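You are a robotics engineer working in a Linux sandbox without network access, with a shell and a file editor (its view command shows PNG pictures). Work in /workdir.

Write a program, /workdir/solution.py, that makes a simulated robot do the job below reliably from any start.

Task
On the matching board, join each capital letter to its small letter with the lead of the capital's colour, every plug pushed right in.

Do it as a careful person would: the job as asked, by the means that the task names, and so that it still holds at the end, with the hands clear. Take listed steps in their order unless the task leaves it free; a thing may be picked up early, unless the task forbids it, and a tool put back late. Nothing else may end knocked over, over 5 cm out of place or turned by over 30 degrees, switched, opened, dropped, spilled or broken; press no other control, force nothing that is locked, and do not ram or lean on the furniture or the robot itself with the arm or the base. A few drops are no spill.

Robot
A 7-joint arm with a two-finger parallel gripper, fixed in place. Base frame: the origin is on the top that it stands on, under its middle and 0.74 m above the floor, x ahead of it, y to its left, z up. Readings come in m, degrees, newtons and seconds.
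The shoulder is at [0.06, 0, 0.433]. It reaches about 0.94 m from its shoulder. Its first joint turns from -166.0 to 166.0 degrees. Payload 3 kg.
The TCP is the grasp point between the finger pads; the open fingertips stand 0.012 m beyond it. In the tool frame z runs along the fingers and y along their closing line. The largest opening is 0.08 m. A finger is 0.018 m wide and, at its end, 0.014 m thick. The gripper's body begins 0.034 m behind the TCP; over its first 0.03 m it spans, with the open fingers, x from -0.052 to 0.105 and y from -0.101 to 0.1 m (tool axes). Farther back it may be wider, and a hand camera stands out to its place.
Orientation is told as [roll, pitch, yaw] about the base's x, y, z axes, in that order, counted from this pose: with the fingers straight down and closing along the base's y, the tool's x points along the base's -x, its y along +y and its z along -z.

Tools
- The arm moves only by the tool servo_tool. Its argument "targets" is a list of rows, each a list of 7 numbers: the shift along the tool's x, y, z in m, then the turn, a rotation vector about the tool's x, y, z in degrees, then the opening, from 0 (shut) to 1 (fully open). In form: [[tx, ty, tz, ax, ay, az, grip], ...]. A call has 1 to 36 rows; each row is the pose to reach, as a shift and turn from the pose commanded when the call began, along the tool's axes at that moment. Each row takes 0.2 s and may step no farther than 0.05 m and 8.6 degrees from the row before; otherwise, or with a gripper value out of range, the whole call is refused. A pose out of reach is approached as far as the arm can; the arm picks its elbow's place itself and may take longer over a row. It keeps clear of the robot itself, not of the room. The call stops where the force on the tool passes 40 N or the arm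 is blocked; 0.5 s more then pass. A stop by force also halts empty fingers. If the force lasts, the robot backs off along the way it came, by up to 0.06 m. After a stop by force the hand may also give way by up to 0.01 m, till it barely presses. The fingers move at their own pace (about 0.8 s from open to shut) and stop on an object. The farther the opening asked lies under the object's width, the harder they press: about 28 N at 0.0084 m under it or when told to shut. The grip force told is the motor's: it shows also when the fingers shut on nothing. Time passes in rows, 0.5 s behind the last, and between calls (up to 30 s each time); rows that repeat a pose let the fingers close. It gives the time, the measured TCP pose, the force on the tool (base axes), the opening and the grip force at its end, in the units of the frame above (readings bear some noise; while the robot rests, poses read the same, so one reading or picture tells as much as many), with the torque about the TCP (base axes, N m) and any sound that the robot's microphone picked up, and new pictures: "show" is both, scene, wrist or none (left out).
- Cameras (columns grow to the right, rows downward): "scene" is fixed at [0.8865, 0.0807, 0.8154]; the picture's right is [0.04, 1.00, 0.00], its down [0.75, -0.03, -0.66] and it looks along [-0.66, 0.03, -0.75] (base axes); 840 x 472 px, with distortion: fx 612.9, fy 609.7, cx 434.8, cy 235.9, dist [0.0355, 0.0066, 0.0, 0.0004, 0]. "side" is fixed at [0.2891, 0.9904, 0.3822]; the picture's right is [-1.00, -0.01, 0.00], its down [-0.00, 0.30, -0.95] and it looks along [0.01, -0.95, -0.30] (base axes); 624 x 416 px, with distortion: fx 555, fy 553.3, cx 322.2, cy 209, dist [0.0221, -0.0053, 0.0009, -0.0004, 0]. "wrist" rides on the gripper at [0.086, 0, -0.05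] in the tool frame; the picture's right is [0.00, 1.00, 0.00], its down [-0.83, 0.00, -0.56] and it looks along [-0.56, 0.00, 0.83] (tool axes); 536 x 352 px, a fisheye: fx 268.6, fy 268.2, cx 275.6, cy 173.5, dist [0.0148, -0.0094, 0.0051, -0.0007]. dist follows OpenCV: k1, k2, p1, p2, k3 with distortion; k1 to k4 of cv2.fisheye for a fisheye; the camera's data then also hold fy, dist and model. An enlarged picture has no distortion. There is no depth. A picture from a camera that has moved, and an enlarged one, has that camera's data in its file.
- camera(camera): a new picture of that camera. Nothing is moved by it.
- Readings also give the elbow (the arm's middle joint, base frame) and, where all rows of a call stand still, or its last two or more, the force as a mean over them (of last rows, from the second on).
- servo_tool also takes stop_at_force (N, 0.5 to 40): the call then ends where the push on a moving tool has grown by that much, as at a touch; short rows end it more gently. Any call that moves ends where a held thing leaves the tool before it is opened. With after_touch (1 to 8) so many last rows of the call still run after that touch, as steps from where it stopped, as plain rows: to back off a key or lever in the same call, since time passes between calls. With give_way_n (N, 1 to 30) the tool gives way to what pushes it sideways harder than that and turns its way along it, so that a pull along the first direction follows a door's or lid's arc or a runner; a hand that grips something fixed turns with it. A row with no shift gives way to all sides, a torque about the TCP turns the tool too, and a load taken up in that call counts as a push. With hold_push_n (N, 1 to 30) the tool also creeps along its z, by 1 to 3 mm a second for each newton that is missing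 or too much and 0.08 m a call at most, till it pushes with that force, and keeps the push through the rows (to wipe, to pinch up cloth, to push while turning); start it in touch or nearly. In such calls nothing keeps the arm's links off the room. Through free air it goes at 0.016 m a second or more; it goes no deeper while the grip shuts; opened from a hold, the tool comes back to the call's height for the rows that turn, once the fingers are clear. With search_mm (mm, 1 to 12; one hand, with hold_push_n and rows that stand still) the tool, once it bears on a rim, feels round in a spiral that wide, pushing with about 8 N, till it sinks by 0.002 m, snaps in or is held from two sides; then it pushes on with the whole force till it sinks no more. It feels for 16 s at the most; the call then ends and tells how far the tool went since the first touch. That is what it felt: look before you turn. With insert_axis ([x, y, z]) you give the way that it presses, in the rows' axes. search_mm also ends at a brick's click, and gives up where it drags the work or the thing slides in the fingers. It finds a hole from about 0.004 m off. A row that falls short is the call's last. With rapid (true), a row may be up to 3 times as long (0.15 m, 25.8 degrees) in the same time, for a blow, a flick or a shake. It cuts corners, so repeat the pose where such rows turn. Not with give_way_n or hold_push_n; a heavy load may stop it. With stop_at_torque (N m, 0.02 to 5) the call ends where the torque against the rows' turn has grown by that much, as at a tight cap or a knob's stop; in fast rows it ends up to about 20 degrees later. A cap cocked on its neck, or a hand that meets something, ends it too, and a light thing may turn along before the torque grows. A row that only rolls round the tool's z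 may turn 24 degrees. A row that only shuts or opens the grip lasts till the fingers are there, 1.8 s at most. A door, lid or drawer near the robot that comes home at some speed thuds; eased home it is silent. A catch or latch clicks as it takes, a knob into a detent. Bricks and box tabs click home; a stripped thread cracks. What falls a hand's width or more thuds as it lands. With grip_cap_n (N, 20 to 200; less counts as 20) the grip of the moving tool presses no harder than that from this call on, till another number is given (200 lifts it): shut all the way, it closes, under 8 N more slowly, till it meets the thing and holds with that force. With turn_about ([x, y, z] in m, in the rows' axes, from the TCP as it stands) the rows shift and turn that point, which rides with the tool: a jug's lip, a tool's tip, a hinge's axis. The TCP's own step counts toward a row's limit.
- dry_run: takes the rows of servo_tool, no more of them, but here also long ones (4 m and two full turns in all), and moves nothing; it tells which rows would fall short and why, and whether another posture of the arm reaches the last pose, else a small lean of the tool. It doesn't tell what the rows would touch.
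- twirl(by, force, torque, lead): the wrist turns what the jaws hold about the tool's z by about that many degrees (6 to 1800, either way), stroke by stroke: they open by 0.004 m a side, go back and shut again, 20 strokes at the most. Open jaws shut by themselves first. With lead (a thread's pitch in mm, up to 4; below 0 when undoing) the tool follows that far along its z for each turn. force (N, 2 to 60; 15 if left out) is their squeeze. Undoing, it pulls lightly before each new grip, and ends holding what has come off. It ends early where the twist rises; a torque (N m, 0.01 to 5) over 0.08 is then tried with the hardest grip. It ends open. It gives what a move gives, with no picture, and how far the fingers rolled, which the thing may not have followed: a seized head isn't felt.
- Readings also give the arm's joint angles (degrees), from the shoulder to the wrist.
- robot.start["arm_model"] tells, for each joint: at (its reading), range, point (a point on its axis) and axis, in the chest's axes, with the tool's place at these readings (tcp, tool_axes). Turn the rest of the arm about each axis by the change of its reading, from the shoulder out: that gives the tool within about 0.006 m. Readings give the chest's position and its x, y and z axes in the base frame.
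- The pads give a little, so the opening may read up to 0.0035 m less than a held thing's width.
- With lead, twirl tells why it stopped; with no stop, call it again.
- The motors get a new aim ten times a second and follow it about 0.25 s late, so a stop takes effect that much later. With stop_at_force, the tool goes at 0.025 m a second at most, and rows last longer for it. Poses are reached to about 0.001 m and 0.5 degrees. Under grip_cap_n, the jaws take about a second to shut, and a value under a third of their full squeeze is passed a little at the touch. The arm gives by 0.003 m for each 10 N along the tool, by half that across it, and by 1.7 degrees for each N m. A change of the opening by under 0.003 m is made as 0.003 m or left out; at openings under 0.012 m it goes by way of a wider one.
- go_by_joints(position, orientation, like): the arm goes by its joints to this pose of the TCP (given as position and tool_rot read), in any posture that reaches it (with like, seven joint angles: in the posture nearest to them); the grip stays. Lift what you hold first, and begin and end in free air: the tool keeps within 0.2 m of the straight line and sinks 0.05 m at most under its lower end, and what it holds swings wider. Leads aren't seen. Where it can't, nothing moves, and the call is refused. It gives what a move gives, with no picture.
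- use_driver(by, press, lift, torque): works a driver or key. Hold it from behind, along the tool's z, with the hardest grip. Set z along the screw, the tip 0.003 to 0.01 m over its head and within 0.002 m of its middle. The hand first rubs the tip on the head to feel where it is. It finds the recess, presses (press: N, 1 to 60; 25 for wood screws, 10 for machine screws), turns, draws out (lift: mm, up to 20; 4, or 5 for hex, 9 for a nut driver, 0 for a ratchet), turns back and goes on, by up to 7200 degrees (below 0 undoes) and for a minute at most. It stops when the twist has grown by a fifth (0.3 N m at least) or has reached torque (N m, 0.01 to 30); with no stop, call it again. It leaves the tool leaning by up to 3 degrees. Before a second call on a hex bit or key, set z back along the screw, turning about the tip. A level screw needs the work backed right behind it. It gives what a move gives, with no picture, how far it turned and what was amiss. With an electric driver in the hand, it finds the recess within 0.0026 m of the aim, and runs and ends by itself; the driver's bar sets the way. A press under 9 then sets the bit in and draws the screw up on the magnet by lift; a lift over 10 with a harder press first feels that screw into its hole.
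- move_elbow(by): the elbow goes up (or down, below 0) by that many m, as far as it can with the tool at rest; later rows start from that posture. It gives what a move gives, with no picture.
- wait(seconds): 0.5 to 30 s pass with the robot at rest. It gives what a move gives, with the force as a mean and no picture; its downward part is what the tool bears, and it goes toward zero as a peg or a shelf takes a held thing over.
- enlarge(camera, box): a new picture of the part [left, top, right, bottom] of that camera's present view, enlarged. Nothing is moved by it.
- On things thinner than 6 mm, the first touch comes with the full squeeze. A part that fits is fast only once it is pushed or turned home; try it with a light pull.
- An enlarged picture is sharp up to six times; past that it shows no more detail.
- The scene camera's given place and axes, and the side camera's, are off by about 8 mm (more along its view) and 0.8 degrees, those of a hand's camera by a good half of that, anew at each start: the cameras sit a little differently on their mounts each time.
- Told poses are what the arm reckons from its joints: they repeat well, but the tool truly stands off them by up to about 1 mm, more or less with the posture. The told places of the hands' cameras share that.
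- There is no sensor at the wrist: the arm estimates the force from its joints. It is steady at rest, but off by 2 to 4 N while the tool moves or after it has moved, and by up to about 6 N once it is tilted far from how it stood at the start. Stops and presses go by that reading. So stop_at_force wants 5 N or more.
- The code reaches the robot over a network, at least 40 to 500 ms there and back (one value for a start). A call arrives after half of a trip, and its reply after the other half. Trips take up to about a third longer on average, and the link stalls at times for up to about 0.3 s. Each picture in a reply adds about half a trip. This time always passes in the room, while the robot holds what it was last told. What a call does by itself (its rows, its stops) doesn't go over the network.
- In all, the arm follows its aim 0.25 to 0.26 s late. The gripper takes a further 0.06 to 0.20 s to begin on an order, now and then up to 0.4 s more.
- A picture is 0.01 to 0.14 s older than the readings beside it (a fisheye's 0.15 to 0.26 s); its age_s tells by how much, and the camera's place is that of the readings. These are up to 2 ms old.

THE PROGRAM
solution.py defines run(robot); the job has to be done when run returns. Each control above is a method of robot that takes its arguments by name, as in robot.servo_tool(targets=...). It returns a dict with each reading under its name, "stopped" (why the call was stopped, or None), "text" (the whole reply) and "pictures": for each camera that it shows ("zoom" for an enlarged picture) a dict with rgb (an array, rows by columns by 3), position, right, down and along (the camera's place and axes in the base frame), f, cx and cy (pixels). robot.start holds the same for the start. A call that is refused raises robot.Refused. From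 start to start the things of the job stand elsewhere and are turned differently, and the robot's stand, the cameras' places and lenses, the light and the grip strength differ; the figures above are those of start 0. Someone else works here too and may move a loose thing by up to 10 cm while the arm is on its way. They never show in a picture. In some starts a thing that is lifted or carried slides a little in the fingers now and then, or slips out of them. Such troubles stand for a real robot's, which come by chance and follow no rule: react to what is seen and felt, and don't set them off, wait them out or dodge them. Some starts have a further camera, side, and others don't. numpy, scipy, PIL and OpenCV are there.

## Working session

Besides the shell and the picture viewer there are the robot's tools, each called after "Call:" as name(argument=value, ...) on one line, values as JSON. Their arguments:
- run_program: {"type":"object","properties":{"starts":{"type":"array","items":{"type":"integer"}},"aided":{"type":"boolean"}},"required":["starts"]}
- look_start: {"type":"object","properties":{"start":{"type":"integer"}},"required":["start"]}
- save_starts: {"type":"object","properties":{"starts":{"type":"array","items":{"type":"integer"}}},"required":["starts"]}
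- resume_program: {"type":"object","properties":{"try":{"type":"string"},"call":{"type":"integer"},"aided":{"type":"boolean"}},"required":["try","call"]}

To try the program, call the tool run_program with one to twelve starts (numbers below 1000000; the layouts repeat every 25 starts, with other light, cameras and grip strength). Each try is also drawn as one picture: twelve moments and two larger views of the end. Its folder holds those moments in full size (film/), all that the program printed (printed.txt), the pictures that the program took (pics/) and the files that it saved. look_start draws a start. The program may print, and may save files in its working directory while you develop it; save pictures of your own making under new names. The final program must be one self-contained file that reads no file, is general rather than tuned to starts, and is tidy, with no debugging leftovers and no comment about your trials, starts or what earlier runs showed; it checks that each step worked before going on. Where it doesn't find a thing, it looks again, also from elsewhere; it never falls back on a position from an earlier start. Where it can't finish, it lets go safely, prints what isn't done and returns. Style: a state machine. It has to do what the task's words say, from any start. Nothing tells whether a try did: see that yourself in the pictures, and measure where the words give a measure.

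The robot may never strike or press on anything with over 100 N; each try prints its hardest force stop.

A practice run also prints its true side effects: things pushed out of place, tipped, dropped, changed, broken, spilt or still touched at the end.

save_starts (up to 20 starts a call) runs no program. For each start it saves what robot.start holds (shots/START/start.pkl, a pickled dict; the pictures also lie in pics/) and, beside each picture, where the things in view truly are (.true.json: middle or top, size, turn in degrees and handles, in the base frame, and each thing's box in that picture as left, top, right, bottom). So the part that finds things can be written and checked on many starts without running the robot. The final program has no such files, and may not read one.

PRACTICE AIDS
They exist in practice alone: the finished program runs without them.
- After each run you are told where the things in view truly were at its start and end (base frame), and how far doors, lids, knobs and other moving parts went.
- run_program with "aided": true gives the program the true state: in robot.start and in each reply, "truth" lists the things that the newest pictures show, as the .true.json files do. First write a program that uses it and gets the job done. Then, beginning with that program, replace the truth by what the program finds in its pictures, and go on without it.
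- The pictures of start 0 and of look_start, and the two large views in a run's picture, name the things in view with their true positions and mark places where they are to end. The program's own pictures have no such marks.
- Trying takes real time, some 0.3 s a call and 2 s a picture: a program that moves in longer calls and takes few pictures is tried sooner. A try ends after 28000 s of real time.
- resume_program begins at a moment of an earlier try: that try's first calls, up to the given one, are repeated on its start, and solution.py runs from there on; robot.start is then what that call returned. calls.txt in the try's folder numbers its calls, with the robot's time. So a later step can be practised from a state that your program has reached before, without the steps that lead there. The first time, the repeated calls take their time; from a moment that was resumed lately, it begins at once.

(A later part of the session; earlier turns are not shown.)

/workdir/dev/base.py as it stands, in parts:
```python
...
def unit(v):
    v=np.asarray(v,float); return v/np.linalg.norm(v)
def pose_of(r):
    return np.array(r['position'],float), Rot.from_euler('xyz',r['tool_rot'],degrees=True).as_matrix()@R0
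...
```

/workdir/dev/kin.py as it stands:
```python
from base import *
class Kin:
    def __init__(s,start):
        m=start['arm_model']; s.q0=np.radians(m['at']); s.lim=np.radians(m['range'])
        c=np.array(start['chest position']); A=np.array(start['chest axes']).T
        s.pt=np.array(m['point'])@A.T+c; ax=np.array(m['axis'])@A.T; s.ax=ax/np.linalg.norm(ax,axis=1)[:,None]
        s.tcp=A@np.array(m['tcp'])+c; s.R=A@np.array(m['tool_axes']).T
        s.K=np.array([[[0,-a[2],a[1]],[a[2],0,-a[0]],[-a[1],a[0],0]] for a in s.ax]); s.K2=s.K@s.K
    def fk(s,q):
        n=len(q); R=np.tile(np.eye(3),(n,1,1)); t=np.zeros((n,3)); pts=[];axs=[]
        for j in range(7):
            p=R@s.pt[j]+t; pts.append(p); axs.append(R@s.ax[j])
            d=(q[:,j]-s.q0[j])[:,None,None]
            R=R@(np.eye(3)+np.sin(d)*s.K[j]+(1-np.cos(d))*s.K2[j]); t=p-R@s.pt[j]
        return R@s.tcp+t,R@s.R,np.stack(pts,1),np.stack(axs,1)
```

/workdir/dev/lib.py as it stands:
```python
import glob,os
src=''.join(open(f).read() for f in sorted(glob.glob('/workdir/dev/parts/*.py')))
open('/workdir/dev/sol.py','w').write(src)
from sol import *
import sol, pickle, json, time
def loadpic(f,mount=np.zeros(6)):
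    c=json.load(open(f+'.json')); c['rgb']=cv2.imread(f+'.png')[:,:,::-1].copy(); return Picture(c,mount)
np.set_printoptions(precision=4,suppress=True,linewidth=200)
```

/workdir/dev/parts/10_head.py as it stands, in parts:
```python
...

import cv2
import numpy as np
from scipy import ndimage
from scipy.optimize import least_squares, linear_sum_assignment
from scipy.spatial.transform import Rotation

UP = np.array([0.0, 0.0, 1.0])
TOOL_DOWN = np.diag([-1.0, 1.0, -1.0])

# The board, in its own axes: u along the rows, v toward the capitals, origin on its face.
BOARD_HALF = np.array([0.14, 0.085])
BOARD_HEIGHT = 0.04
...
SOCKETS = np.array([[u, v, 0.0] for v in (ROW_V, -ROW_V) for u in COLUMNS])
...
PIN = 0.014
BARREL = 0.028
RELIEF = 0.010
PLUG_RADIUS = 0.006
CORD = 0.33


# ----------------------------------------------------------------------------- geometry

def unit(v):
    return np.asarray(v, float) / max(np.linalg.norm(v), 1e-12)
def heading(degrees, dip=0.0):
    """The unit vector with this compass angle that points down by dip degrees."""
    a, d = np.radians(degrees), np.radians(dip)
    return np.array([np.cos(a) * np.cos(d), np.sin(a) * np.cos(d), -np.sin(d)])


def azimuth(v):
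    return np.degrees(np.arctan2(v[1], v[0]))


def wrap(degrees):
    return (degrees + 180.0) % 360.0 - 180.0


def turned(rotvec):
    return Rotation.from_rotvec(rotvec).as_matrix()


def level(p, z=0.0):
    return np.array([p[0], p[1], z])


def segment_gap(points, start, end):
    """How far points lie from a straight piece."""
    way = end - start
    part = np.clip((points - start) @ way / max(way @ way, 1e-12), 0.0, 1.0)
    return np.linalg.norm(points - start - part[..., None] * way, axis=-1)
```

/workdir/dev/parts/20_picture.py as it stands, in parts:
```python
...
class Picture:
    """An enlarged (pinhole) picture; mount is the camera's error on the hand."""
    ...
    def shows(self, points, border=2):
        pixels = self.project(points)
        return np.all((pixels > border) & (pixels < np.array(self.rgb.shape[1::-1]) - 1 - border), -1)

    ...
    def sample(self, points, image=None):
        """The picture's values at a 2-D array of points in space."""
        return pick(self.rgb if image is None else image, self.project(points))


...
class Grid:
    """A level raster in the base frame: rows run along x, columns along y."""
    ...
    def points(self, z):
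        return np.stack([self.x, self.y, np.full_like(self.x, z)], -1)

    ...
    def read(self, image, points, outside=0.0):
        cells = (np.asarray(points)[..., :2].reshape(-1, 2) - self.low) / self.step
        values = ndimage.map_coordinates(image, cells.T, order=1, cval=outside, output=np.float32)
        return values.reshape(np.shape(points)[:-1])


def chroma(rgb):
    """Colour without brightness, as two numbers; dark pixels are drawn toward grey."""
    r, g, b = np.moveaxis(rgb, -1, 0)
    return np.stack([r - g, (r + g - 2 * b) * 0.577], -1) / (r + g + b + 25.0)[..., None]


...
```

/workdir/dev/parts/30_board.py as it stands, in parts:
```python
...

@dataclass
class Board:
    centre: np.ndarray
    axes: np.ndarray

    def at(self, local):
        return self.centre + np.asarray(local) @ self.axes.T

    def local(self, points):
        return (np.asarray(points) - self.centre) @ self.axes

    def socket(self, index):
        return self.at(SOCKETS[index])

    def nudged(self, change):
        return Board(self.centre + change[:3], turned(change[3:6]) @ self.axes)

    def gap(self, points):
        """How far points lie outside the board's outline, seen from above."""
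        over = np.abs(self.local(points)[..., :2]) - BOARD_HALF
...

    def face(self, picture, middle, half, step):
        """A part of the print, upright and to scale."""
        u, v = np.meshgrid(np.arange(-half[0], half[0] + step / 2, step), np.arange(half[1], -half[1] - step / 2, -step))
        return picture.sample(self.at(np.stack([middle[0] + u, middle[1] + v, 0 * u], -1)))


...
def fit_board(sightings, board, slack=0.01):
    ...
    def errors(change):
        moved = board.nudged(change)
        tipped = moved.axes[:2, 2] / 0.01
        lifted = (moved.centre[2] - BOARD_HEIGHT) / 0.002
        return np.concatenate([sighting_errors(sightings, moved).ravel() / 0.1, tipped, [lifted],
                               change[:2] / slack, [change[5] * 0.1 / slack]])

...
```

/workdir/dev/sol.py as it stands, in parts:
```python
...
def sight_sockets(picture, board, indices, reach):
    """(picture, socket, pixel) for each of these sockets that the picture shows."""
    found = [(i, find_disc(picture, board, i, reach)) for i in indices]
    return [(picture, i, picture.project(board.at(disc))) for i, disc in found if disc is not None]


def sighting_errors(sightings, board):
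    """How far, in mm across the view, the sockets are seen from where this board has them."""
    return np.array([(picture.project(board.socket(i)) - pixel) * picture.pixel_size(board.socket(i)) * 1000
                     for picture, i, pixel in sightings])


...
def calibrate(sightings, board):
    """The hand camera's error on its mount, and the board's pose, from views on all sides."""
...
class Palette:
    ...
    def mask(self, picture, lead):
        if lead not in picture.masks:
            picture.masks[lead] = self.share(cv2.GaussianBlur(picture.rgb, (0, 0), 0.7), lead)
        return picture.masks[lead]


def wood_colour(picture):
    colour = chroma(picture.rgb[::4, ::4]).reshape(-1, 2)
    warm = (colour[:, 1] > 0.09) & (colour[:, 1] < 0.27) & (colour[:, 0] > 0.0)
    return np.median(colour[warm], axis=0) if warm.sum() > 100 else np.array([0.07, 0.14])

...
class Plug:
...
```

```bash
cd /workdir/dev; cat > t11.py <<'E'
from kin import *
for i in range(0,25,2):
    st=pickle.load(open(f'../shots/{i}/start.pkl','rb')); K=Kin(st); p,R=pose_of(st); w=st['pictures']['wrist']
    print(i,K.pt[1].round(3),st['chest position'],st['position'],st['tool_rot'],((w['position']-p)@R).round(4),(w['along']@R).round(3),w['f'],w['cx'],w['cy'],w['rgb'].shape)
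print(st['arm_model'].keys(), list(st.keys()))
E
python3 t11.py; cat > t12.py <<'E'
from lib import *
cal=pickle.load(open('cal.pkl','rb')); ims=[]
for i in (0,2,9,16,19):
    log,T=pickle.load(open(f'../runs/008_start{i}/log.pkl','rb'))
    O=Picture(log[1][1],cal[i][0]); g=Grid((-0.25,-0.25),(0.3,0.3),0.0015)
    im=O.sample(g.points(0.10)).astype(np.uint8)[...,::-1].copy()
    P=lambda x,y:(int((y+0.25)/0.0015),int((x+0.25)/0.0015))
    cv2.rectangle(im,P(-0.2,-0.13),P(0.15,0.21),(0,0,255),1); cv2.circle(im,P(0.06,0),int(0.075/0.0015),(0,255,0),1); ims.append(im)
cv2.imwrite('../v/m.png',np.hstack(ims))
E
python3 t12.py
```

```text
0 [ 0.06  -0.     0.433] [0.0002, -0.0001, 0.4329] [0.4894, 0.2716, 0.3241] [0.0, 0.0, 0.0] [ 0.0862 -0.0009 -0.0502] [-0.561 -0.     0.828] 268.6 275.6 173.5 (352, 536, 3)
2 [ 0.06  -0.     0.433] [0.0002, 0.0, 0.4329] [0.4714, 0.1145, 0.2618] [0.0, 0.0, 0.0] [ 0.0852 -0.0004 -0.05  ] [-0.564  0.001  0.826] 268.6 275.6 173.5 (352, 536, 3)
4 [0.06  0.    0.433] [0.0, 0.0001, 0.4329] [0.467, -0.1314, 0.2963] [0.0, 0.0, 0.0] [ 0.0868 -0.0008 -0.0504] [-0.563  0.     0.826] 268.6 275.6 173.5 (352, 536, 3)
6 [0.06  0.    0.433] [0.0002, 0.0, 0.4328] [0.3805, -0.2171, 0.2742] [0.0, 0.0, 0.0] [ 0.0856 -0.0008 -0.0501] [-0.563  0.001  0.826] 268.6 275.6 173.5 (352, 536, 3)
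8 [ 0.06  -0.     0.433] [-0.0001, -0.0001, 0.433] [0.4838, -0.039, 0.3509] [0.0, -0.1, -0.1] [ 0.0862 -0.0013 -0.0501] [-0.562  0.     0.827] 268.6 275.6 173.5 (352, 536, 3)
10 [ 0.06  -0.     0.433] [0.0001, -0.0001, 0.433] [0.3391, -0.4255, 0.3109] [0.0, 0.0, 0.0] [ 0.087   0.0005 -0.05  ] [-0.563  0.001  0.826] 268.6 275.6 173.5 (352, 536, 3)
12 [ 0.06  -0.     0.433] [-0.0, -0.0, 0.4329] [0.4751, -0.0975, 0.3338] [0.0, 0.0, 0.0] [ 0.0869  0.0004 -0.0502] [-0.561  0.     0.828] 268.6 275.6 173.5 (352, 536, 3)
14 [ 0.06  -0.     0.433] [-0.0, -0.0001, 0.4332] [0.4721, -0.2472, 0.2773] [0.0, 0.0, 0.0] [ 0.0855  0.0004 -0.0505] [-0.563  0.     0.826] 268.6 275.6 173.5 (352, 536, 3)
16 [0.06  0.    0.433] [-0.0001, 0.0001, 0.4329] [0.2441, 0.4842, 0.3234] [0.1, -0.1, -0.1] [ 0.0851  0.0001 -0.0504] [-0.562 -0.001  0.827] 268.6 275.6 173.5 (352, 536, 3)
18 [ 0.06  -0.     0.433] [-0.0001, 0.0, 0.4328] [0.4814, 0.0621, 0.3133] [0.0, 0.0, -0.1] [ 0.0863 -0.001  -0.0502] [-0.563  0.001  0.826] 268.6 275.6 173.5 (352, 536, 3)
20 [ 0.06  -0.     0.433] [0.0002, -0.0, 0.433] [0.4261, -0.1052, 0.3375] [0.0, 0.0, 0.0] [ 0.0857  0.0005 -0.0503] [-0.562  0.001  0.827] 268.6 275.6 173.5 (352, 536, 3)
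22 [0.06  0.    0.433] [0.0001, 0.0001, 0.433] [0.0646, -0.4228, 0.3591] [-0.2, 0.0, 0.0] [ 0.0852  0.     -0.0501] [-0.563 -0.001  0.826] 268.6 275.6 173.5 (352, 536, 3)
24 [0.06  0.    0.433] [0.0, 0.0001, 0.433] [0.5558, -0.029, 0.357] [0.0, -0.1, 0.1] [ 0.0851  0.     -0.0503] [-0.562 -0.001  0.827] 268.6 275.6 173.5 (352, 536, 3)
dict_keys(['at', 'range', 'point', 'axis', 'slides', 'tcp', 'tool_axes']) ['stopped', 'text', 'clock', 'position', 'tool_rot', 'wrist_force', 'ft_torque', 'finger_gap', 'finger_force', 'joint angles', 'elbow', 'chest position', 'chest axes', 'pictures', 'arm_model']
```

View /workdir/v/m.png

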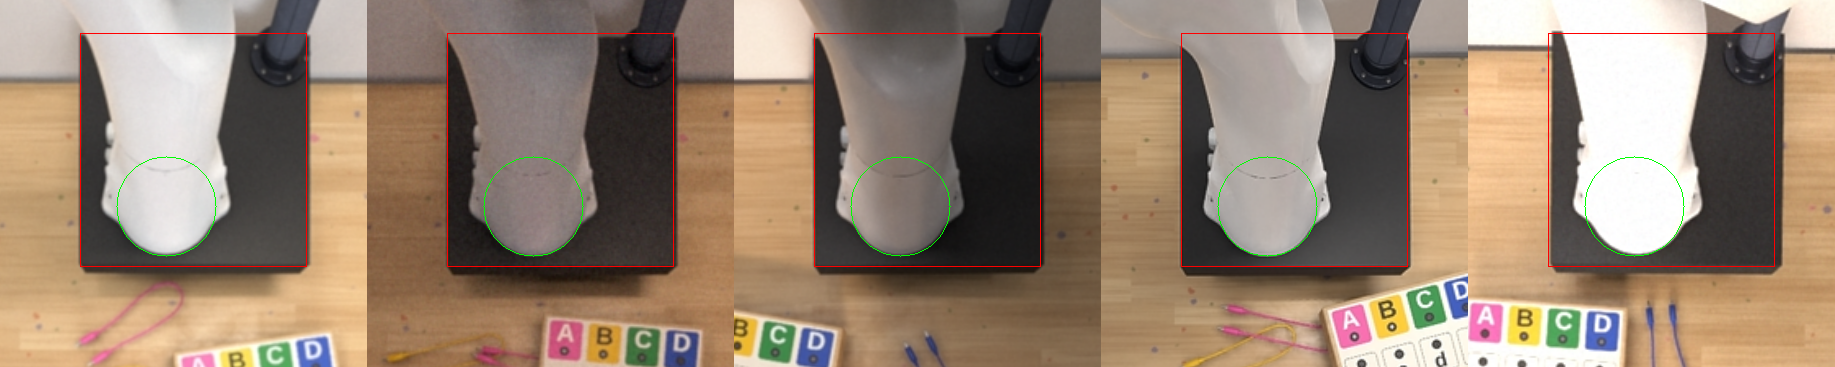

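```bash
cd /workdir/dev; cat > t13.py <<'E'
from base import *
for i in (0,19):
    log,T=pickle.load(open(f'../runs/008_start{i}/log.pkl','rb'))
    for e in log:
        if e[0] in('cal','over','side'):
            p,R=pose_of({'position':e[2],'tool_rot':e[3]}); w=e[1]; print(i,e[0],((w['position']-p)@R).round(4),(w['along']@R).round(4),(w['right']@R).round(4))
E
python3 t13.py
python3 - <<'E'
import re
s=open('parts/10_head.py').read()
s=s.replace('''def segment_gap(''','''def box_gap(points, middle, half):
    """How far points lie outside an upright box (below 0 inside)."""
    over = np.abs(points - middle) - half
    return np.linalg.norm(np.maximum(over, 0), axis=-1) + np.minimum(over.max(-1), 0)


def segment_gap(''')
s+='''
@dataclass
class Frame:
    place: np.ndarray
    axes: np.ndarray

    def at(self, local):
        return self.place + np.asarray(local) @ self.axes.T

    def local(self, points):
        return (np.asarray(points) - self.place) @ self.axes

    def shifted(self, way):
        return replace(self, place=self.place + way)

    def nudged(self, change):
        return replace(self, place=self.place + change[:3], axes=turned(change[3:6]) @ self.axes)

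'''
open('parts/10_head.py','w').write(s)
s=open('parts/30_board.py').read()
a=s.index('@dataclass'); b=s.index('    def face(')
s=s[:a]+'''class Board(Frame):
    def socket(self, index):
        return self.at(SOCKETS[index])

    def gap(self, points):
        """How far points lie outside the board's outline, seen from above."""
        return box_gap(self.local(points)[..., :2], BOARD_MIDDLE, BOARD_HALF)

'''+s[b:]
s=s.replace('moved.centre','moved.place')
open('parts/30_board.py','w').write(s)
s=open('parts/10_head.py').read()
s=s.replace("BOARD_HALF = np","BOARD_MIDDLE = np.array([0.0, 0.002])\nBOARD_HALF = np")
open('parts/10_head.py','w').write(s)
E
```

```text
0 over [ 0.086  -0.0009 -0.0502] [-0.5616 -0.0009  0.8274] [-2.e-04  1.e+00  9.e-04]
0 side [ 0.0859 -0.0008 -0.0501] [-0.5622 -0.0011  0.827 ] [-2.0e-04  1.0e+00  1.2e-03]
0 side [ 0.086  -0.0007 -0.0503] [-5.609e-01 -3.000e-04  8.279e-01] [0.e+00 1.e+00 4.e-04]
0 cal [ 0.0861 -0.0008 -0.0502] [-0.5607 -0.0013  0.828 ] [0.     1.     0.0016]
0 cal [ 0.087   0.0001 -0.0499] [-0.563   0.0023  0.8265] [ 0.0011  1.     -0.002 ]
0 cal [ 0.0861  0.0011 -0.0502] [-0.5632  0.0011  0.8264] [ 5.e-04  1.e+00 -1.e-03]
0 cal [ 0.0861  0.0007 -0.05  ] [-5.631e-01  7.000e-04  8.264e-01] [ 8.e-04  1.e+00 -3.e-04]
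19 over [ 0.0854  0.0008 -0.0504] [-0.5622  0.0011  0.827 ] [ 5.e-04  1.e+00 -1.e-03]
19 side [ 0.0858  0.0006 -0.0509] [-5.627e-01  1.000e-04  8.267e-01] [2.e-04 1.e+00 0.e+00]
19 side [ 0.0853  0.001  -0.0503] [-0.5623  0.0016  0.8269] [-0.     1.    -0.002]
19 cal [ 0.0865  0.0012 -0.05  ] [-5.623e-01 -5.000e-04  8.270e-01] [-8.0000e-04  1.0001e+00  0.0000e+00]
19 cal [ 0.0854  0.0004 -0.0504] [-0.5626  0.0009  0.8267] [ 4.e-04  1.e+00 -7.e-04]
19 cal [ 0.086  -0.0011 -0.0498] [-5.629e-01  5.000e-04  8.265e-01] [ 4.0000e-04  1.0001e+00 -3.0000e-04]
19 cal [ 0.0861 -0.0011 -0.0502] [-5.626e-01  4.000e-04  8.268e-01] [ 5.e-04  1.e+00 -1.e-04]
```

```bash
cd /workdir/dev; cat > t14.py <<'E'
from lib import *
import base
Z=np.zeros(6); cal=pickle.load(open('cal.pkl','rb'))
al=unit([-0.5624,0,0.8269]); E=np.column_stack([[0,1,0],np.cross(al,[0,1,0]),al])
for i in (0,2,5,8,9,13,16,19):
    log,T=pickle.load(open(f'../runs/008_start{i}/log.pkl','rb'))
    m,c,ax=cal[i]; b=Board(c,ax); ee=[e for e in log if e[0]=='cal']
    P=[Picture(e[1],m) for e in ee]; S=sum([sight_sockets(p,b,range(8),0.003) for p in P],[])
    m1,b1=calibrate(S,b); r1=np.sqrt((sighting_errors(S,b1)**2).mean()); d=[]
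    for p,e in zip(P,ee):
        t,R=base.pose_of({'position':e[2],'tool_rot':e[3]}); n=t+R@[0.086,0,-0.05]; d.append((p.told_place-n)*1000); p.told_place=n; p.told_axes=R@E
    m2,b2=calibrate(S,b); r2=np.sqrt((sighting_errors(S,b2)**2).mean())
    print(i,'%.3f %.3f'%(r1,r2),b1.place,b2.place,*np.round(d,1))
E
python3 t14.py
```

```text
0 0.116 0.230 [0.3333 0.161  0.0396] [0.3336 0.1622 0.0399] [ 0.2 -0.8  0.3] [ 0.3 -1.   0.2] [ 0.4 -1.   0.2] [ 0.2 -0.6 -0.1]
2 0.066 0.075 [0.2985 0.1481 0.0412] [0.2972 0.1485 0.041 ] [ 0.7 -0.1  0.4] [ 0.9 -0.7  0.4] [ 1.  -0.5  0.4] [ 1.3 -0.5  0.5]
5 0.199 0.180 [0.2453 0.2096 0.041 ] [0.2454 0.2086 0.0415] [-0.1  1.2  0.2] [-0.3  1.   0.4] [-0.4  1.2  0.3] [ 0.1  1.2 -0. ]
8 0.103 0.061 [ 0.2886 -0.155   0.0389] [ 0.2885 -0.1542  0.0394] [ 0.1 -1.   0.4] [ 0.1 -0.9  0.3] [ 0.2 -1.2  0.3] [ 0.5 -1.3  0. ]
9 0.071 0.142 [ 0.2852 -0.2511  0.0388] [ 0.2859 -0.2504  0.0395] [-0.6 -1.1  0. ] [-0.5 -0.7  0. ] [-0.5 -1.1 -0.1] [-0.  -1.6  0.1]
13 0.048 0.067 [0.2865 0.2214 0.0401] [0.2876 0.2218 0.0406] [-1.3 -0.2  0.3] [-1.  -0.5  0.1] [-0.6 -0.3  0.1] [-0.5 -0.1  0.3]
16 0.095 0.082 [0.2402 0.2505 0.0402] [0.2392 0.2504 0.0408] [1.  0.3 0.4] [0.9 0.  0.2] [1.4 0.3 0.2] [ 1.3  0.4 -0. ]
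19 0.147 0.124 [ 0.2702 -0.1588  0.0403] [ 0.2697 -0.1598  0.0408] [0.8 1.1 0.3] [0.3 0.8 0.2] [ 0.9  0.6 -0.1] [1.  0.4 0.1]
```

```bash
cd /workdir/dev; cat > parts/60_arm.py <<'E'

# ----------------------------------------------------------------------------- the arm

def hand_axes(yaw, lean):
    """Fingers down, camera toward yaw + 180 degrees; the hand leans away from that side by lean."""
    return Rotation.from_euler('yz', [lean, yaw], degrees=True).as_matrix() @ TOOL_DOWN


def yaw_of(pose):
    return azimuth(pose.axes[:, 1]) - 90.0


def bearing(point):
    return azimuth(point - SHOULDER)


def radius(point):
    return np.linalg.norm(level(point - SHOULDER))


def lifted(pose, height=0.0):
    """The pose at this height or higher, and far enough from the shoulder for the arm to fold to it."""
    pose = pose.shifted(max(height - pose.place[2], 0.0) * UP)
    while np.linalg.norm(pose.at([0, 0, -WRIST]) - SHOULDER) < 0.32 or radius(pose.place) < 0.22:
        pose = pose.shifted(0.01 * heading(bearing(pose.place)))
    return pose


def swing(start, goal, other_way=False, upright=False):
    """Poses from start to goal, the hand turning about the vertical the way its last joint allows."""
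    ends = [bearing(pose.place) + wrap(yaw_of(pose) - bearing(pose.place) - 35.0) + 35.0 for pose in (start, goal)]
    if other_way:
        ends[1] -= 360.0 * np.sign(ends[1] - ends[0])
    leans = [Rotation.from_matrix(turned(-np.radians(yaw) * UP) @ pose.axes @ TOOL_DOWN).as_rotvec()
             for yaw, pose in zip(ends, (start, goal))]
    count = int(max(3, abs(ends[1] - ends[0]) / 30.0, np.linalg.norm(goal.place - start.place) / 0.1)) + 1
    poses = []
    for part in np.arange(1, count) / count:
        lean = leans[0] + part * (leans[1] - leans[0])
        if upright:
            lean = leans[0] * max(1 - count * part, 0) + leans[1] * max(1 - count * (1 - part), 0)
        axes = turned(np.radians(ends[0] + part * (ends[1] - ends[0])) * UP) @ turned(lean) @ TOOL_DOWN
        poses.append(lifted(Frame(start.place + part * (goal.place - start.place), axes)))
    return poses + [goal]


def viewpoint(target, distance, yaw, lean):
    """The hand's pose from which its camera looks straight at the target."""
    axes = hand_axes(yaw, lean)
    return Frame(target - axes @ (distance * EYE.axes[:, 2] + EYE.place), axes)


class Arm:
    """Moves and pictures.  Every move is reckoned from the pose last measured."""

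    def __init__(self, robot):
        self.robot = robot
        self.lens = robot.start['pictures']['wrist']
        self.mount = np.zeros(6)
        self.opening = robot.start['finger_gap']
        self.note(robot.start)

    def note(self, reply):
        self.reply = reply
        axes = Rotation.from_euler('xyz', reply['tool_rot'], degrees=True).as_matrix() @ TOOL_DOWN
        self.pose = Frame(np.array(reply['position'], float), axes)
        return reply

    @property
    def gap(self):
        return self.reply['finger_gap']

    @property
    def force(self):
        return np.array(self.reply['wrist_force'], float)

    def rows(self, poses):
        grip = float(np.clip(self.opening / WIDEST, 0.0, 1.0))
        return [[*map(float, self.pose.local(pose.place)),
                 *map(float, Rotation.from_matrix(self.pose.axes.T @ pose.axes).as_rotvec(degrees=True)), grip]
                for pose in poses]

    def reaches(self, poses):
        try:
            return not self.robot.dry_run(targets=self.rows(poses)).get('would fall short')
        except self.robot.Refused:
            return False

    def route(self, before, after):
        """A path in reach through the poses before and after, with a swing between the two; or None."""
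        start = before[-1] if before else self.pose
        for other_way, upright in ((False, False), (False, True), (True, False), (True, True)):
            path = [*before, *swing(start, after[0], other_way, upright), *after[1:]]
            if self.reaches(path):
                return path
        return None

    def follow(self, poses, step=0.04, rest=1, **guard):
        """Goes through the poses, starting and ending gently.  False if it was stopped on the way."""
        poses = [self.pose, *poses]
        turns = Rotation.from_matrix([pose.axes for pose in poses])
        places = np.array([pose.place for pose in poses])
        lengths = np.maximum(np.linalg.norm(np.diff(places, axis=0), axis=1) / step,
                             np.degrees((turns[:-1].inv() * turns[1:]).magnitude()) / 7.5)
        marks = np.concatenate([[0.0], np.cumsum(lengths + 1e-6)])
        count = int(np.ceil(marks[-1]))
        paces = np.ones(count) if count < 4 else np.concatenate([[0.35, 0.7], np.ones(count - 2), [0.7, 0.35]])
        stops = np.minimum(np.cumsum(np.append(paces, np.zeros(rest))) / paces.sum(), 1.0) * marks[-1]
        dense = [Frame(place, axes) for place, axes in zip(
            np.column_stack([np.interp(stops, marks, places[:, k]) for k in range(3)]),
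            Slerp(marks, turns)(stops).as_matrix())]
        calls = int(np.ceil(len(dense) / 34))
        size = int(np.ceil(len(dense) / calls))
        for first in range(0, len(dense), size):
            if first and not self.near(dense[first - 1], 0.008, 1.0):
                return False
            if self.note(self.robot.servo_tool(targets=self.rows(dense[first:first + size]), **guard))['stopped']:
                return False
        return True

    def near(self, pose, distance, degrees):
        angle = np.degrees(Rotation.from_matrix(self.pose.axes.T @ pose.axes).magnitude())
        return np.linalg.norm(self.pose.place - pose.place) < distance and angle < degrees

    def feel(self, poses, force=8.0, step=0.005):
        """Goes slowly and stops at a touch.  True if nothing was touched."""
        return self.follow(poses, step, rest=1, stop_at_force=force)

    def settle(self, pose, distance=0.0003):
        for _ in range(3):
            if self.near(pose, distance, 0.4) or not self.feel([pose], 12.0):
                break

    def grip(self, opening):
        self.opening = opening
        self.note(self.robot.servo_tool(targets=self.rows([self.pose] * 2)))

    def travel(self, goal):
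        """Takes the empty hand to a pose in free air, over the top of everything on the table."""
        if self.near(goal, 0.002, 1.0):
            return True
        height = min(TRAVEL_HEIGHT, max(self.pose.place[2], goal.place[2]) + 0.1)
        above = lifted(goal, height)
        path = self.route([lifted(self.pose, height)], [above, goal])
        if path is None:
            self.follow([lifted(self.pose, TRAVEL_HEIGHT + 0.05)])
            if not self.jump(lifted(goal, TRAVEL_HEIGHT + 0.05)) or not self.reaches([above, goal]):
                return False
            path = [above, goal]
        return self.follow(path, rest=2) and self.near(goal, 0.015, 3.0)

    def jump(self, goal, like=None):
        """Goes by the joints, which may change the arm's posture."""
        angles = Rotation.from_matrix(goal.axes @ TOOL_DOWN).as_euler('xyz', degrees=True)
        posture = {} if like is None else {'like': like}
        try:
            self.note(self.robot.go_by_joints(position=goal.place.tolist(), orientation=angles.tolist(), **posture))
        except self.robot.Refused:
            return False
        return self.near(goal, 0.02, 5.0)

    def look(self, points):
        """An enlarged picture of the hand camera that takes in these points, as far as it can."""
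        eye = Frame(self.pose.at(EYE.place), self.pose.axes @ EYE.axes)
        local = Frame(eye.at(self.mount[:3]), eye.axes @ turned(self.mount[3:])).local(np.reshape(points, (-1, 3)))
        off = np.maximum(np.hypot(local[:, 0], local[:, 1]), 1e-9)
        angles = np.minimum(np.arctan2(off, local[:, 2]), 1.0)
        pixels = [self.lens['cx'], self.lens['cy']] + self.lens['f'] * local[:, :2] * (angles / off)[:, None]
        size = np.array(self.lens['rgb'].shape[1::-1])
        low = np.clip(pixels.min(0), 0, size - 60)
        high = np.clip(pixels.max(0), low + 60, size)
        reply = self.robot.enlarge(camera='wrist', box=[int(v) for v in (*low, *high)])
        return Picture(reply['pictures']['zoom'], self.mount)
E
python3 - <<'E'
s=open('parts/10_head.py').read()
s=s.replace("import Rotation","import Rotation, Slerp")
s=s.replace('''TOOL_DOWN = np.diag([-1.0, 1.0, -1.0])
''','''
# The robot.
TOOL_DOWN = np.diag([-1.0, 1.0, -1.0])
SHOULDER = np.array([0.06, 0.0, 0.433])
WRIST = 0.207               # behind the TCP
WIDEST = 0.08
STAND_MIDDLE, STAND_HALF = np.array([-0.025, 0.047, 0.0]), np.array([0.175, 0.177, 0.10])
TRAVEL_HEIGHT = 0.23
''')
s+='''
EYE = Frame(np.array([0.086, 0.0, -0.05]), np.array([[0.0, -0.8269, -0.5624], [1.0, 0.0, 0.0], [0.0, -0.5624, 0.8269]]))

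'''
open('parts/10_head.py','w').write(s)
E
cat > t15.py <<'E'
from lib import *
import base
# what does an enlargement cover for a given box?
log,T=pickle.load(open('../runs/008_start0/log.pkl','rb'))
for e,box in ((log[1],[40,0,500,352]),(log[3],[100,0,452,352]),(log[4],[96,0,286,190]),(log[7],[266,150,456,340])):
    p=e[1]; print(box,p['rgb'].shape,np.round([-p['cx']/p['f'],-p['cy']/p['f'],(536-p['cx'])/p['f'],(536-p['cy'])/p['f']],3))
    c=(np.array([[box[0],box[1]],[box[2],box[1]],[box[0],box[3]],[box[2],box[3]]])-[275.6,173.5])/268.6; t=np.hypot(*c.T); u=c*(np.tan(t)/t)[:,None]; print('   ',u.min(0).round(3),u.max(0).round(3))
E
python3 t15.py
```

```text
[40, 0, 500, 352] (536, 536, 3) [-1.521 -1.427  1.386  1.479]
    [-1.568 -1.135] [1.421 1.188]
[100, 0, 452, 352] (536, 536, 3) [-0.929 -0.913  0.937  0.952]
    [-0.945 -0.923] [0.951 0.962]
[96, 0, 286, 190] (536, 536, 3) [-0.948 -0.919  0.045  0.075]
    [-0.964 -0.931] [0.045 0.073]
[266, 150, 456, 340] (536, 536, 3) [-0.041 -0.107  0.939  0.873]
    [-0.041 -0.104] [0.953 0.88 ]
```

```bash
cd /workdir/dev; python3 - <<'E'
s=open('parts/60_arm.py').read()
a=s.index("        off = np.maximum(np.hypot"); b=s.index("        reply = self.robot.enlarge")
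s=s[:a]+'''        flat = np.clip(local[:, :2] / np.maximum(local[:, 2:], 1e-3), -1.5, 1.5)
        corners = np.array([[[x, y] for y in (flat[:, 1].min(), flat[:, 1].max())]
                            for x in (flat[:, 0].min(), flat[:, 0].max())])
        off = np.maximum(np.linalg.norm(corners, axis=-1, keepdims=True), 1e-9)
        pixels = [self.lens['cx'], self.lens['cy']] + self.lens['f'] * corners * np.arctan(off) / off
        size = np.array(self.lens['rgb'].shape[1::-1])
        low = np.clip([pixels[0, :, 0].max(), pixels[:, 0, 1].max()], 0, size - 40)
        high = np.clip([pixels[1, :, 0].min(), pixels[:, 1, 1].min()], low + 40, size)
'''+s[b:]
open('parts/60_arm.py','w').write(s)
s=open('parts/10_head.py').read()
s=s.replace("CORD = 0.33\n","CORD_RADIUS = 0.002\nTETHER = 0.265               # from a socket to its lead's free plug, with the cord drawn out\n")
open('parts/10_head.py','w').write(s)
E
cat > parts/70_plan.py <<'E'

# ----------------------------------------------------------------------------- room for the hand

def lattice(xs, ys, zs):
    return np.stack(np.meshgrid(xs, ys, zs), -1).reshape(-1, 3)


def finger_points(opening):
    ys = opening / 2 + np.array([0.0, 0.005, 0.01, 0.014])
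    pads = lattice([-0.009, -0.003, 0.003, 0.009], [*ys, *-ys], [0.012, 0.007, 0.002, -0.008])
    ys = opening / 2 + np.array([0.002, 0.014, 0.026])
    return np.concatenate([pads, lattice([-0.0105, 0.0105], [*ys, *-ys], [-0.02, -0.03])])


def body_points():
    span = np.linspace(-0.101, 0.101, 19)
    ring = np.array([heading(angle) for angle in range(0, 360, 30)])
    camera = [(0.096, -0.0515), (0.109, -0.070), (0.091, -0.084), (0.076, -0.064), (0.06, -0.08), (0.045, -0.09)]
    return np.concatenate([
        lattice([-0.019, 0.0, 0.019], span, [-0.036]), lattice([-0.024, 0.024], span[::2], [-0.06, -0.085]),
        lattice([-0.052, -0.04], [-0.018, -0.006, 0.006, 0.018], [-0.048, -0.058, -0.07, -0.085]),
        [(x, y, z) for x, z in camera for y in (-0.0125, 0.0125)],
        *[ring * size - [0, 0, back] for size, back in ((0.046, 0.112), (0.05, 0.15), (0.06, 0.19), (0.06, 0.24))]])


BODY = body_points()


def table_outline(picture):
    """The lowest and highest corner of the wooden top, as far as the picture shows it."""
    grid = Grid((-0.2, -0.9), (0.9, 0.9), 0.005)
    points = grid.points(0.0)
    wood = wood_colour(picture)
    warm = (chroma(picture.sample(points)) @ wood / (wood @ wood) > 0.68) & picture.shows(points)
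    labels, count = ndimage.label(ndimage.binary_opening(warm, iterations=3))
    top = labels == 1 + np.bincount(labels.ravel(), minlength=2)[1:].argmax()
    x, y = np.ma.array(grid.x, mask=~top), np.ma.array(grid.y, mask=~top)
    return np.array([[np.ma.median(x.min(0)), np.ma.median(y.min(1))], [np.ma.median(x.max(0)), np.ma.median(y.max(1))]])


@dataclass
class Room:
    """What the hand has to keep clear of."""
    board: Board
    table: np.ndarray
    seated: dict = field(default_factory=dict)      # socket: lead

    def clearance(self, points):
        gaps = [box_gap(self.board.local(points), np.append(BOARD_MIDDLE, -0.05), np.append(BOARD_HALF, 0.05)),
                box_gap(points, STAND_MIDDLE, STAND_HALF) - 0.004,
                segment_gap(points, level(SHOULDER), SHOULDER) - 0.085]
        for index in self.seated:
            foot = self.board.socket(index)
            gaps.append(segment_gap(points, foot, foot + (BARREL + RELIEF - 0.004) * UP) - PLUG_RADIUS)
        return min(gap.min() for gap in gaps)

    def support(self, point):
        return self.board.place[2] if self.board.gap(point) < 0 else 0.0

    def table_margin(self, points):
        return min((points[..., :2] - self.table[0]).min(), (self.table[1] - points[..., :2]).min())


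class Clutter:
    """Where the leads lie on the table, as all of the pictures that take in a place show it."""

    def __init__(self, pictures, palette, board, grid):
        self.grid, self.plugs = grid, []
        points = grid.points(CORD_RADIUS)
        seen = np.array([picture.shows(points) for picture in pictures])
        self.leads = []
        for lead in range(len(palette.colours)):
            shares = np.array([picture.sample(points, palette.mask(picture, lead)) for picture in pictures])
            lying = (np.where(seen, shares, 1.0).min(0) > 0.3) & seen.any(0) & (board.gap(points) > 0.004)
            labels, _ = ndimage.label(ndimage.binary_dilation(lying, iterations=2))
            spans = [0] + [np.hypot(r.stop - r.start, c.stop - c.start) for r, c in ndimage.find_objects(labels)]
            self.leads.append(lying & (np.array(spans)[labels] * grid.step > 0.035))

    def distances(self, leads):
        free = ~np.any([self.leads[lead] for lead in leads], axis=0)
        return cv2.distanceTransform(free.astype(np.uint8), cv2.DIST_L2, 5) * self.grid.step

    def cords(self, lead):
        """Places on the lead's cord, each with the way that it runs there."""
        cells = np.argwhere(self.leads[lead]) * self.grid.step + self.grid.low
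        left, found = cells, []
        while len(left):
            near = cells[np.linalg.norm(cells - left[0], axis=1) < 0.009]
            left = left[np.linalg.norm(left - left[0], axis=1) > 0.012]
            if len(near) > 8:
                spread, ways = np.linalg.eigh(np.cov(near.T))
                if spread[0] < 0.0019 ** 2 and spread[1] > 0.004 ** 2:
                    found.append((level(near.mean(0), CORD_RADIUS), level(ways[:, 1])))
        return found


# ----------------------------------------------------------------------------- planning

@dataclass
class Grasp:
    pose: Frame
    opening: float
    cost: float
    plug: Plug = None       # None where the cord is taken

    @property
    def approach(self):
        """From where the hand last looks, down to the grasp."""
        outward = heading(bearing(self.pose.place)) * np.clip(0.30 - radius(self.pose.place), 0.0, 0.05)
        return [self.pose.shifted(0.06 * UP + outward), self.pose.shifted(0.02 * UP), self.pose]


def finger_drop(lean):
    """How far the leaning fingers reach below the TCP."""
    return 0.009 * abs(np.sin(np.radians(lean))) + 0.012 * np.cos(np.radians(lean))


def pinch(point, yaw, lean, support):
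    return Frame(level(point, max(point[2], support + finger_drop(lean))), hand_axes(yaw, lean))


def awkwardness(pose):
    """0 for a pose that the arm takes easily, about 1 where it hardly can."""
    wrist = pose.at([0, 0, -WRIST])
    outward = heading(bearing(pose.place))
    folded = (0.36 - np.linalg.norm(wrist - SHOULDER)) / 0.07
    bent_back = (pose.axes[:, 2] @ outward - 0.5) / 0.21
    cramped = (0.21 - radius(pose.place) + 0.07 * pose.axes[:, 2] @ outward) / 0.06
    return max(folded, bent_back, cramped, (radius(wrist) - 0.62) / 0.1, 0.0)


def pressed_flat(plug, room):
    """How the plug will lie once the leaning hand has pressed its rising cord down."""
    support = room.support(plug.tip)
    if plug.tip[2] > support + 0.0075 or not -5.0 < plug.dip < 28.0 or room.support(plug.at(0.07)) != support:
        return plug
    axis = heading(azimuth(plug.axis))
    return Plug(plug.lead, level(plug.tip - (PIN + BARREL / 2) * axis, support + PLUG_RADIUS), axis)


def grasps(room, clutter, lead, plugs):
    """The ways to take the lead that there is room for, best first.

    The best is from behind a plug, leaning so that it can go straight to its socket.  Any
    other grasp of a plug, or at last of the cord, only serves to lay it down somewhere better.
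    """
    strangers = clutter.distances([other for other in range(len(clutter.leads)) if other != lead])
    anything = clutter.distances(range(len(clutter.leads)))
    found = []

    def offer(point, yaw, lean, opening, cost, plug):
        grasp = Grasp(pinch(point, yaw, lean, room.support(point)), opening, cost, plug)
        effort = awkwardness(grasp.pose)
        if effort > 1.3 or grasp.pose.at(BODY)[:, 2].min() < 0.004:
            return
        fingers = finger_points(opening)
        hand = np.concatenate([fingers, BODY])
        clear = room.clearance(np.concatenate([pose.at(BODY) for pose in grasp.approach]))
        if clear < 0.003 or room.clearance(grasp.pose.shifted(0.004 * UP).at(fingers)) < 0.003:
            return
        points = grasp.pose.at(hand)
        low = points[points[:, 2] < grasp.pose.place[2] + 0.02]
        jaws = point + np.outer(np.linspace(-0.5, 0.5, 9) * opening, grasp.pose.axes[:, 1])
        loose = [segment_gap(np.concatenate([low, jaws]), *other.at([-0.004, BARREL + 0.004])).min() - PLUG_RADIUS
                 for other in clutter.plugs if plug is None or np.linalg.norm(other.middle - plug.middle) > 0.008]
        treads = points[:len(fingers)][points[:len(fingers), 2] < 0.005]
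        loose += [clutter.grid.read(anything, treads, 0.05).min(initial=0.05),
                  clutter.grid.read(strangers, jaws, 0.05).min()]
        if min(loose) > 0.001:
            grasp.cost += 1.5 * effort ** 2 + max(1 - clear / 0.015, 0) + max(1 - min(loose) / 0.005, 0)
            found.append(grasp)

    for plug in plugs:
        flat, ahead = pressed_flat(plug, room), azimuth(plug.axis)
        for slant in (0, -12, 12, -24, 24, -40, 40, -55, 55):
            opening = (2 * PLUG_RADIUS + 0.018 * abs(np.sin(np.radians(slant)))) / np.cos(np.radians(slant)) + 0.011
            lean = min(PICK_LEAN, GRIP_ANGLE - flat.dip)
            if abs(slant) < 30 and lean + flat.dip > PICK_LEAN - 3:
                offer(flat.at(GRIP_BACK), ahead + 180 + slant, lean, opening, abs(slant) / 20, flat)
            for side, lean in product((180, 0), (35, 20, 0, -15, -30)):
                offer(plug.middle, ahead + side + slant, lean, opening,
                      4.0 + abs(slant) / 20 + (side == 0) / 2 + abs(lean - 10) / 60, plug)
    if not found or min(grasp.cost for grasp in found) > 7.0:
        for point, way in clutter.cords(lead):
            ends = [(np.linalg.norm(plug.at(BARREL + RELIEF + 0.02) - point), plug) for plug in plugs]
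            distance, plug = min(ends, key=lambda end: end[0], default=(0.1, None))
            ahead = azimuth(way if plug is None else way * np.sign(way @ (plug.middle - point)))
            for slant, side, lean in product((0, -30, 30), (180, 0), (20, 0, -20)):
                offer(point, ahead + side + slant, lean, 0.014 + abs(slant) * 0.0003,
                      7.0 + 15 * distance + abs(slant) / 30 + (side == 0) / 2 + abs(lean) / 60, None)
    return sorted(found, key=lambda grasp: grasp.cost)


def berth_cost(room, grid, strangers, middle, way):
    """How poor a place this is for a plug to lie in until it is taken to its socket."""
    pose = pinch(middle - (GRIP_BACK - BARREL / 2) * way, azimuth(way) + 180, PICK_LEAN, 0.0)
    margin = room.table_margin(middle + np.outer([0.03, -0.1], way))
    clear = room.clearance(pose.at(BODY))
    crowd = grid.read(strangers, middle + np.outer([0.03, 0.0, -0.04, -0.09], way), 0.1).min()
    return (2 * awkwardness(pose) ** 2 + 3 * max(1 - margin / 0.09, 0) ** 2 + 10 * (margin < 0.02)
            + 2 * max(1 - clear / 0.035, 0) ** 2 + 2 * max(1 - crowd / 0.05, 0) ** 2)


def trail_way(room, clutter, lead, index):
    """The direction from a socket in which to leave its lead's other plug lying."""
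    strangers = clutter.distances([other for other in range(len(clutter.leads)) if other != lead])
    socket = room.board.socket(index)
    empty = np.array([room.board.socket(k) for k in range(len(SOCKETS)) if k != index and k not in room.seated])

    def cost(way):
        cord = socket + np.outer(np.linspace(0.12, TETHER, 8), way)
        crossed = np.mean(clutter.grid.read(strangers, cord, 0.1) < 0.015)
        covered = (segment_gap(empty, socket, cord[-1]) < 0.02).sum()
        cramped = max(1 - box_gap(cord, STAND_MIDDLE, STAND_HALF).min() / 0.04, 0)
        return berth_cost(room, clutter.grid, strangers, cord[-1], way) + crossed + 0.3 * covered + 2 * cramped

    return min((heading(angle) for angle in range(0, 360, 4)), key=cost)


def berths(room, clutter, lead, start, anchor):
    """Good places (middle, way) to lay a plug down in, that is now at start, best first."""
    strangers = clutter.distances([other for other in range(len(clutter.leads)) if other != lead])
    found = []
    for middle in Grid(room.table[0] + 0.06, room.table[1] - 0.06, 0.04).points(PLUG_RADIUS).reshape(-1, 3):
        distance = np.linalg.norm(level(middle - start))
        if distance > 0.4 or room.board.gap(middle) < 0.05 or not 0.24 < radius(middle) < 0.6:
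            continue
        if anchor is not None and np.linalg.norm(level(middle - anchor)) > TETHER + 0.01:
            continue
        trail = azimuth(middle - (start if anchor is None else anchor))
        for turn in (0, -25, 25, -50, 50):
            way = heading(trail + turn)
            cost = berth_cost(room, clutter.grid, strangers, middle, way) + abs(turn) / 80 + 3 * abs(distance - 0.2)
            found.append((cost, middle, way))
    return [(middle, way) for _, middle, way in sorted(found, key=lambda entry: entry[0])]


def upright(held, board, index, turn, height):
    """The pose that holds the plug's tip this high over a socket, the hand leaning off over the small letters."""
    behind = unit(np.cross(held.axis, np.cross([0.0, 0.0, -1.0], held.axis)))
    down, back = -board.axes[:, 2], board.axes @ heading(turn - 90.0)
    axes = np.column_stack([down, back, np.cross(down, back)]) @ np.array([held.axis, behind, np.cross(held.axis, behind)])
    return Frame(board.socket(index) - height * down - axes @ held.tip, axes)


def insertion_turns(room, held, index):
    """The ways that the hand can lean while it pushes this plug home, best first."""
    found = []
    for turn in (0, -10, 10, -20, 20, -30, 30, -45, 45):
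        pose = upright(held, room.board, index, turn, -PIN)
        clear = room.clearance(pose.at(np.concatenate([BODY, finger_points(0.025)])))
        wound = max(wrap(yaw_of(pose) - bearing(pose.place) - 180.0) - 25.0, 0.0)
        if clear > 0.0015 and pose.at(BODY)[:, 2].min() > 0.004:
            found.append((abs(turn) / 30 + wound / 25 + max(1 - clear / 0.005, 0), turn))
    return [turn for _, turn in sorted(found)]
E
python3 - <<'E'
s=open('parts/10_head.py').read()
s=s.replace("import re\n","").replace("replace\n\nimport cv2","replace\nfrom itertools import product\n\nimport cv2")
s=s.replace('''

# ----------------------------------------------------------------------------- geometry''','''
# The grasp that can take a plug to its socket.
PICK_LEAN = 50.0            # the most that the hand can lean with its fingers on the table
GRIP_ANGLE = 54.0           # the best angle between the fingers and a line across the plug
GRIP_BACK = 0.0235


# ----------------------------------------------------------------------------- geometry''')
open('parts/10_head.py','w').write(s)
E
```

```text
(no output)
```

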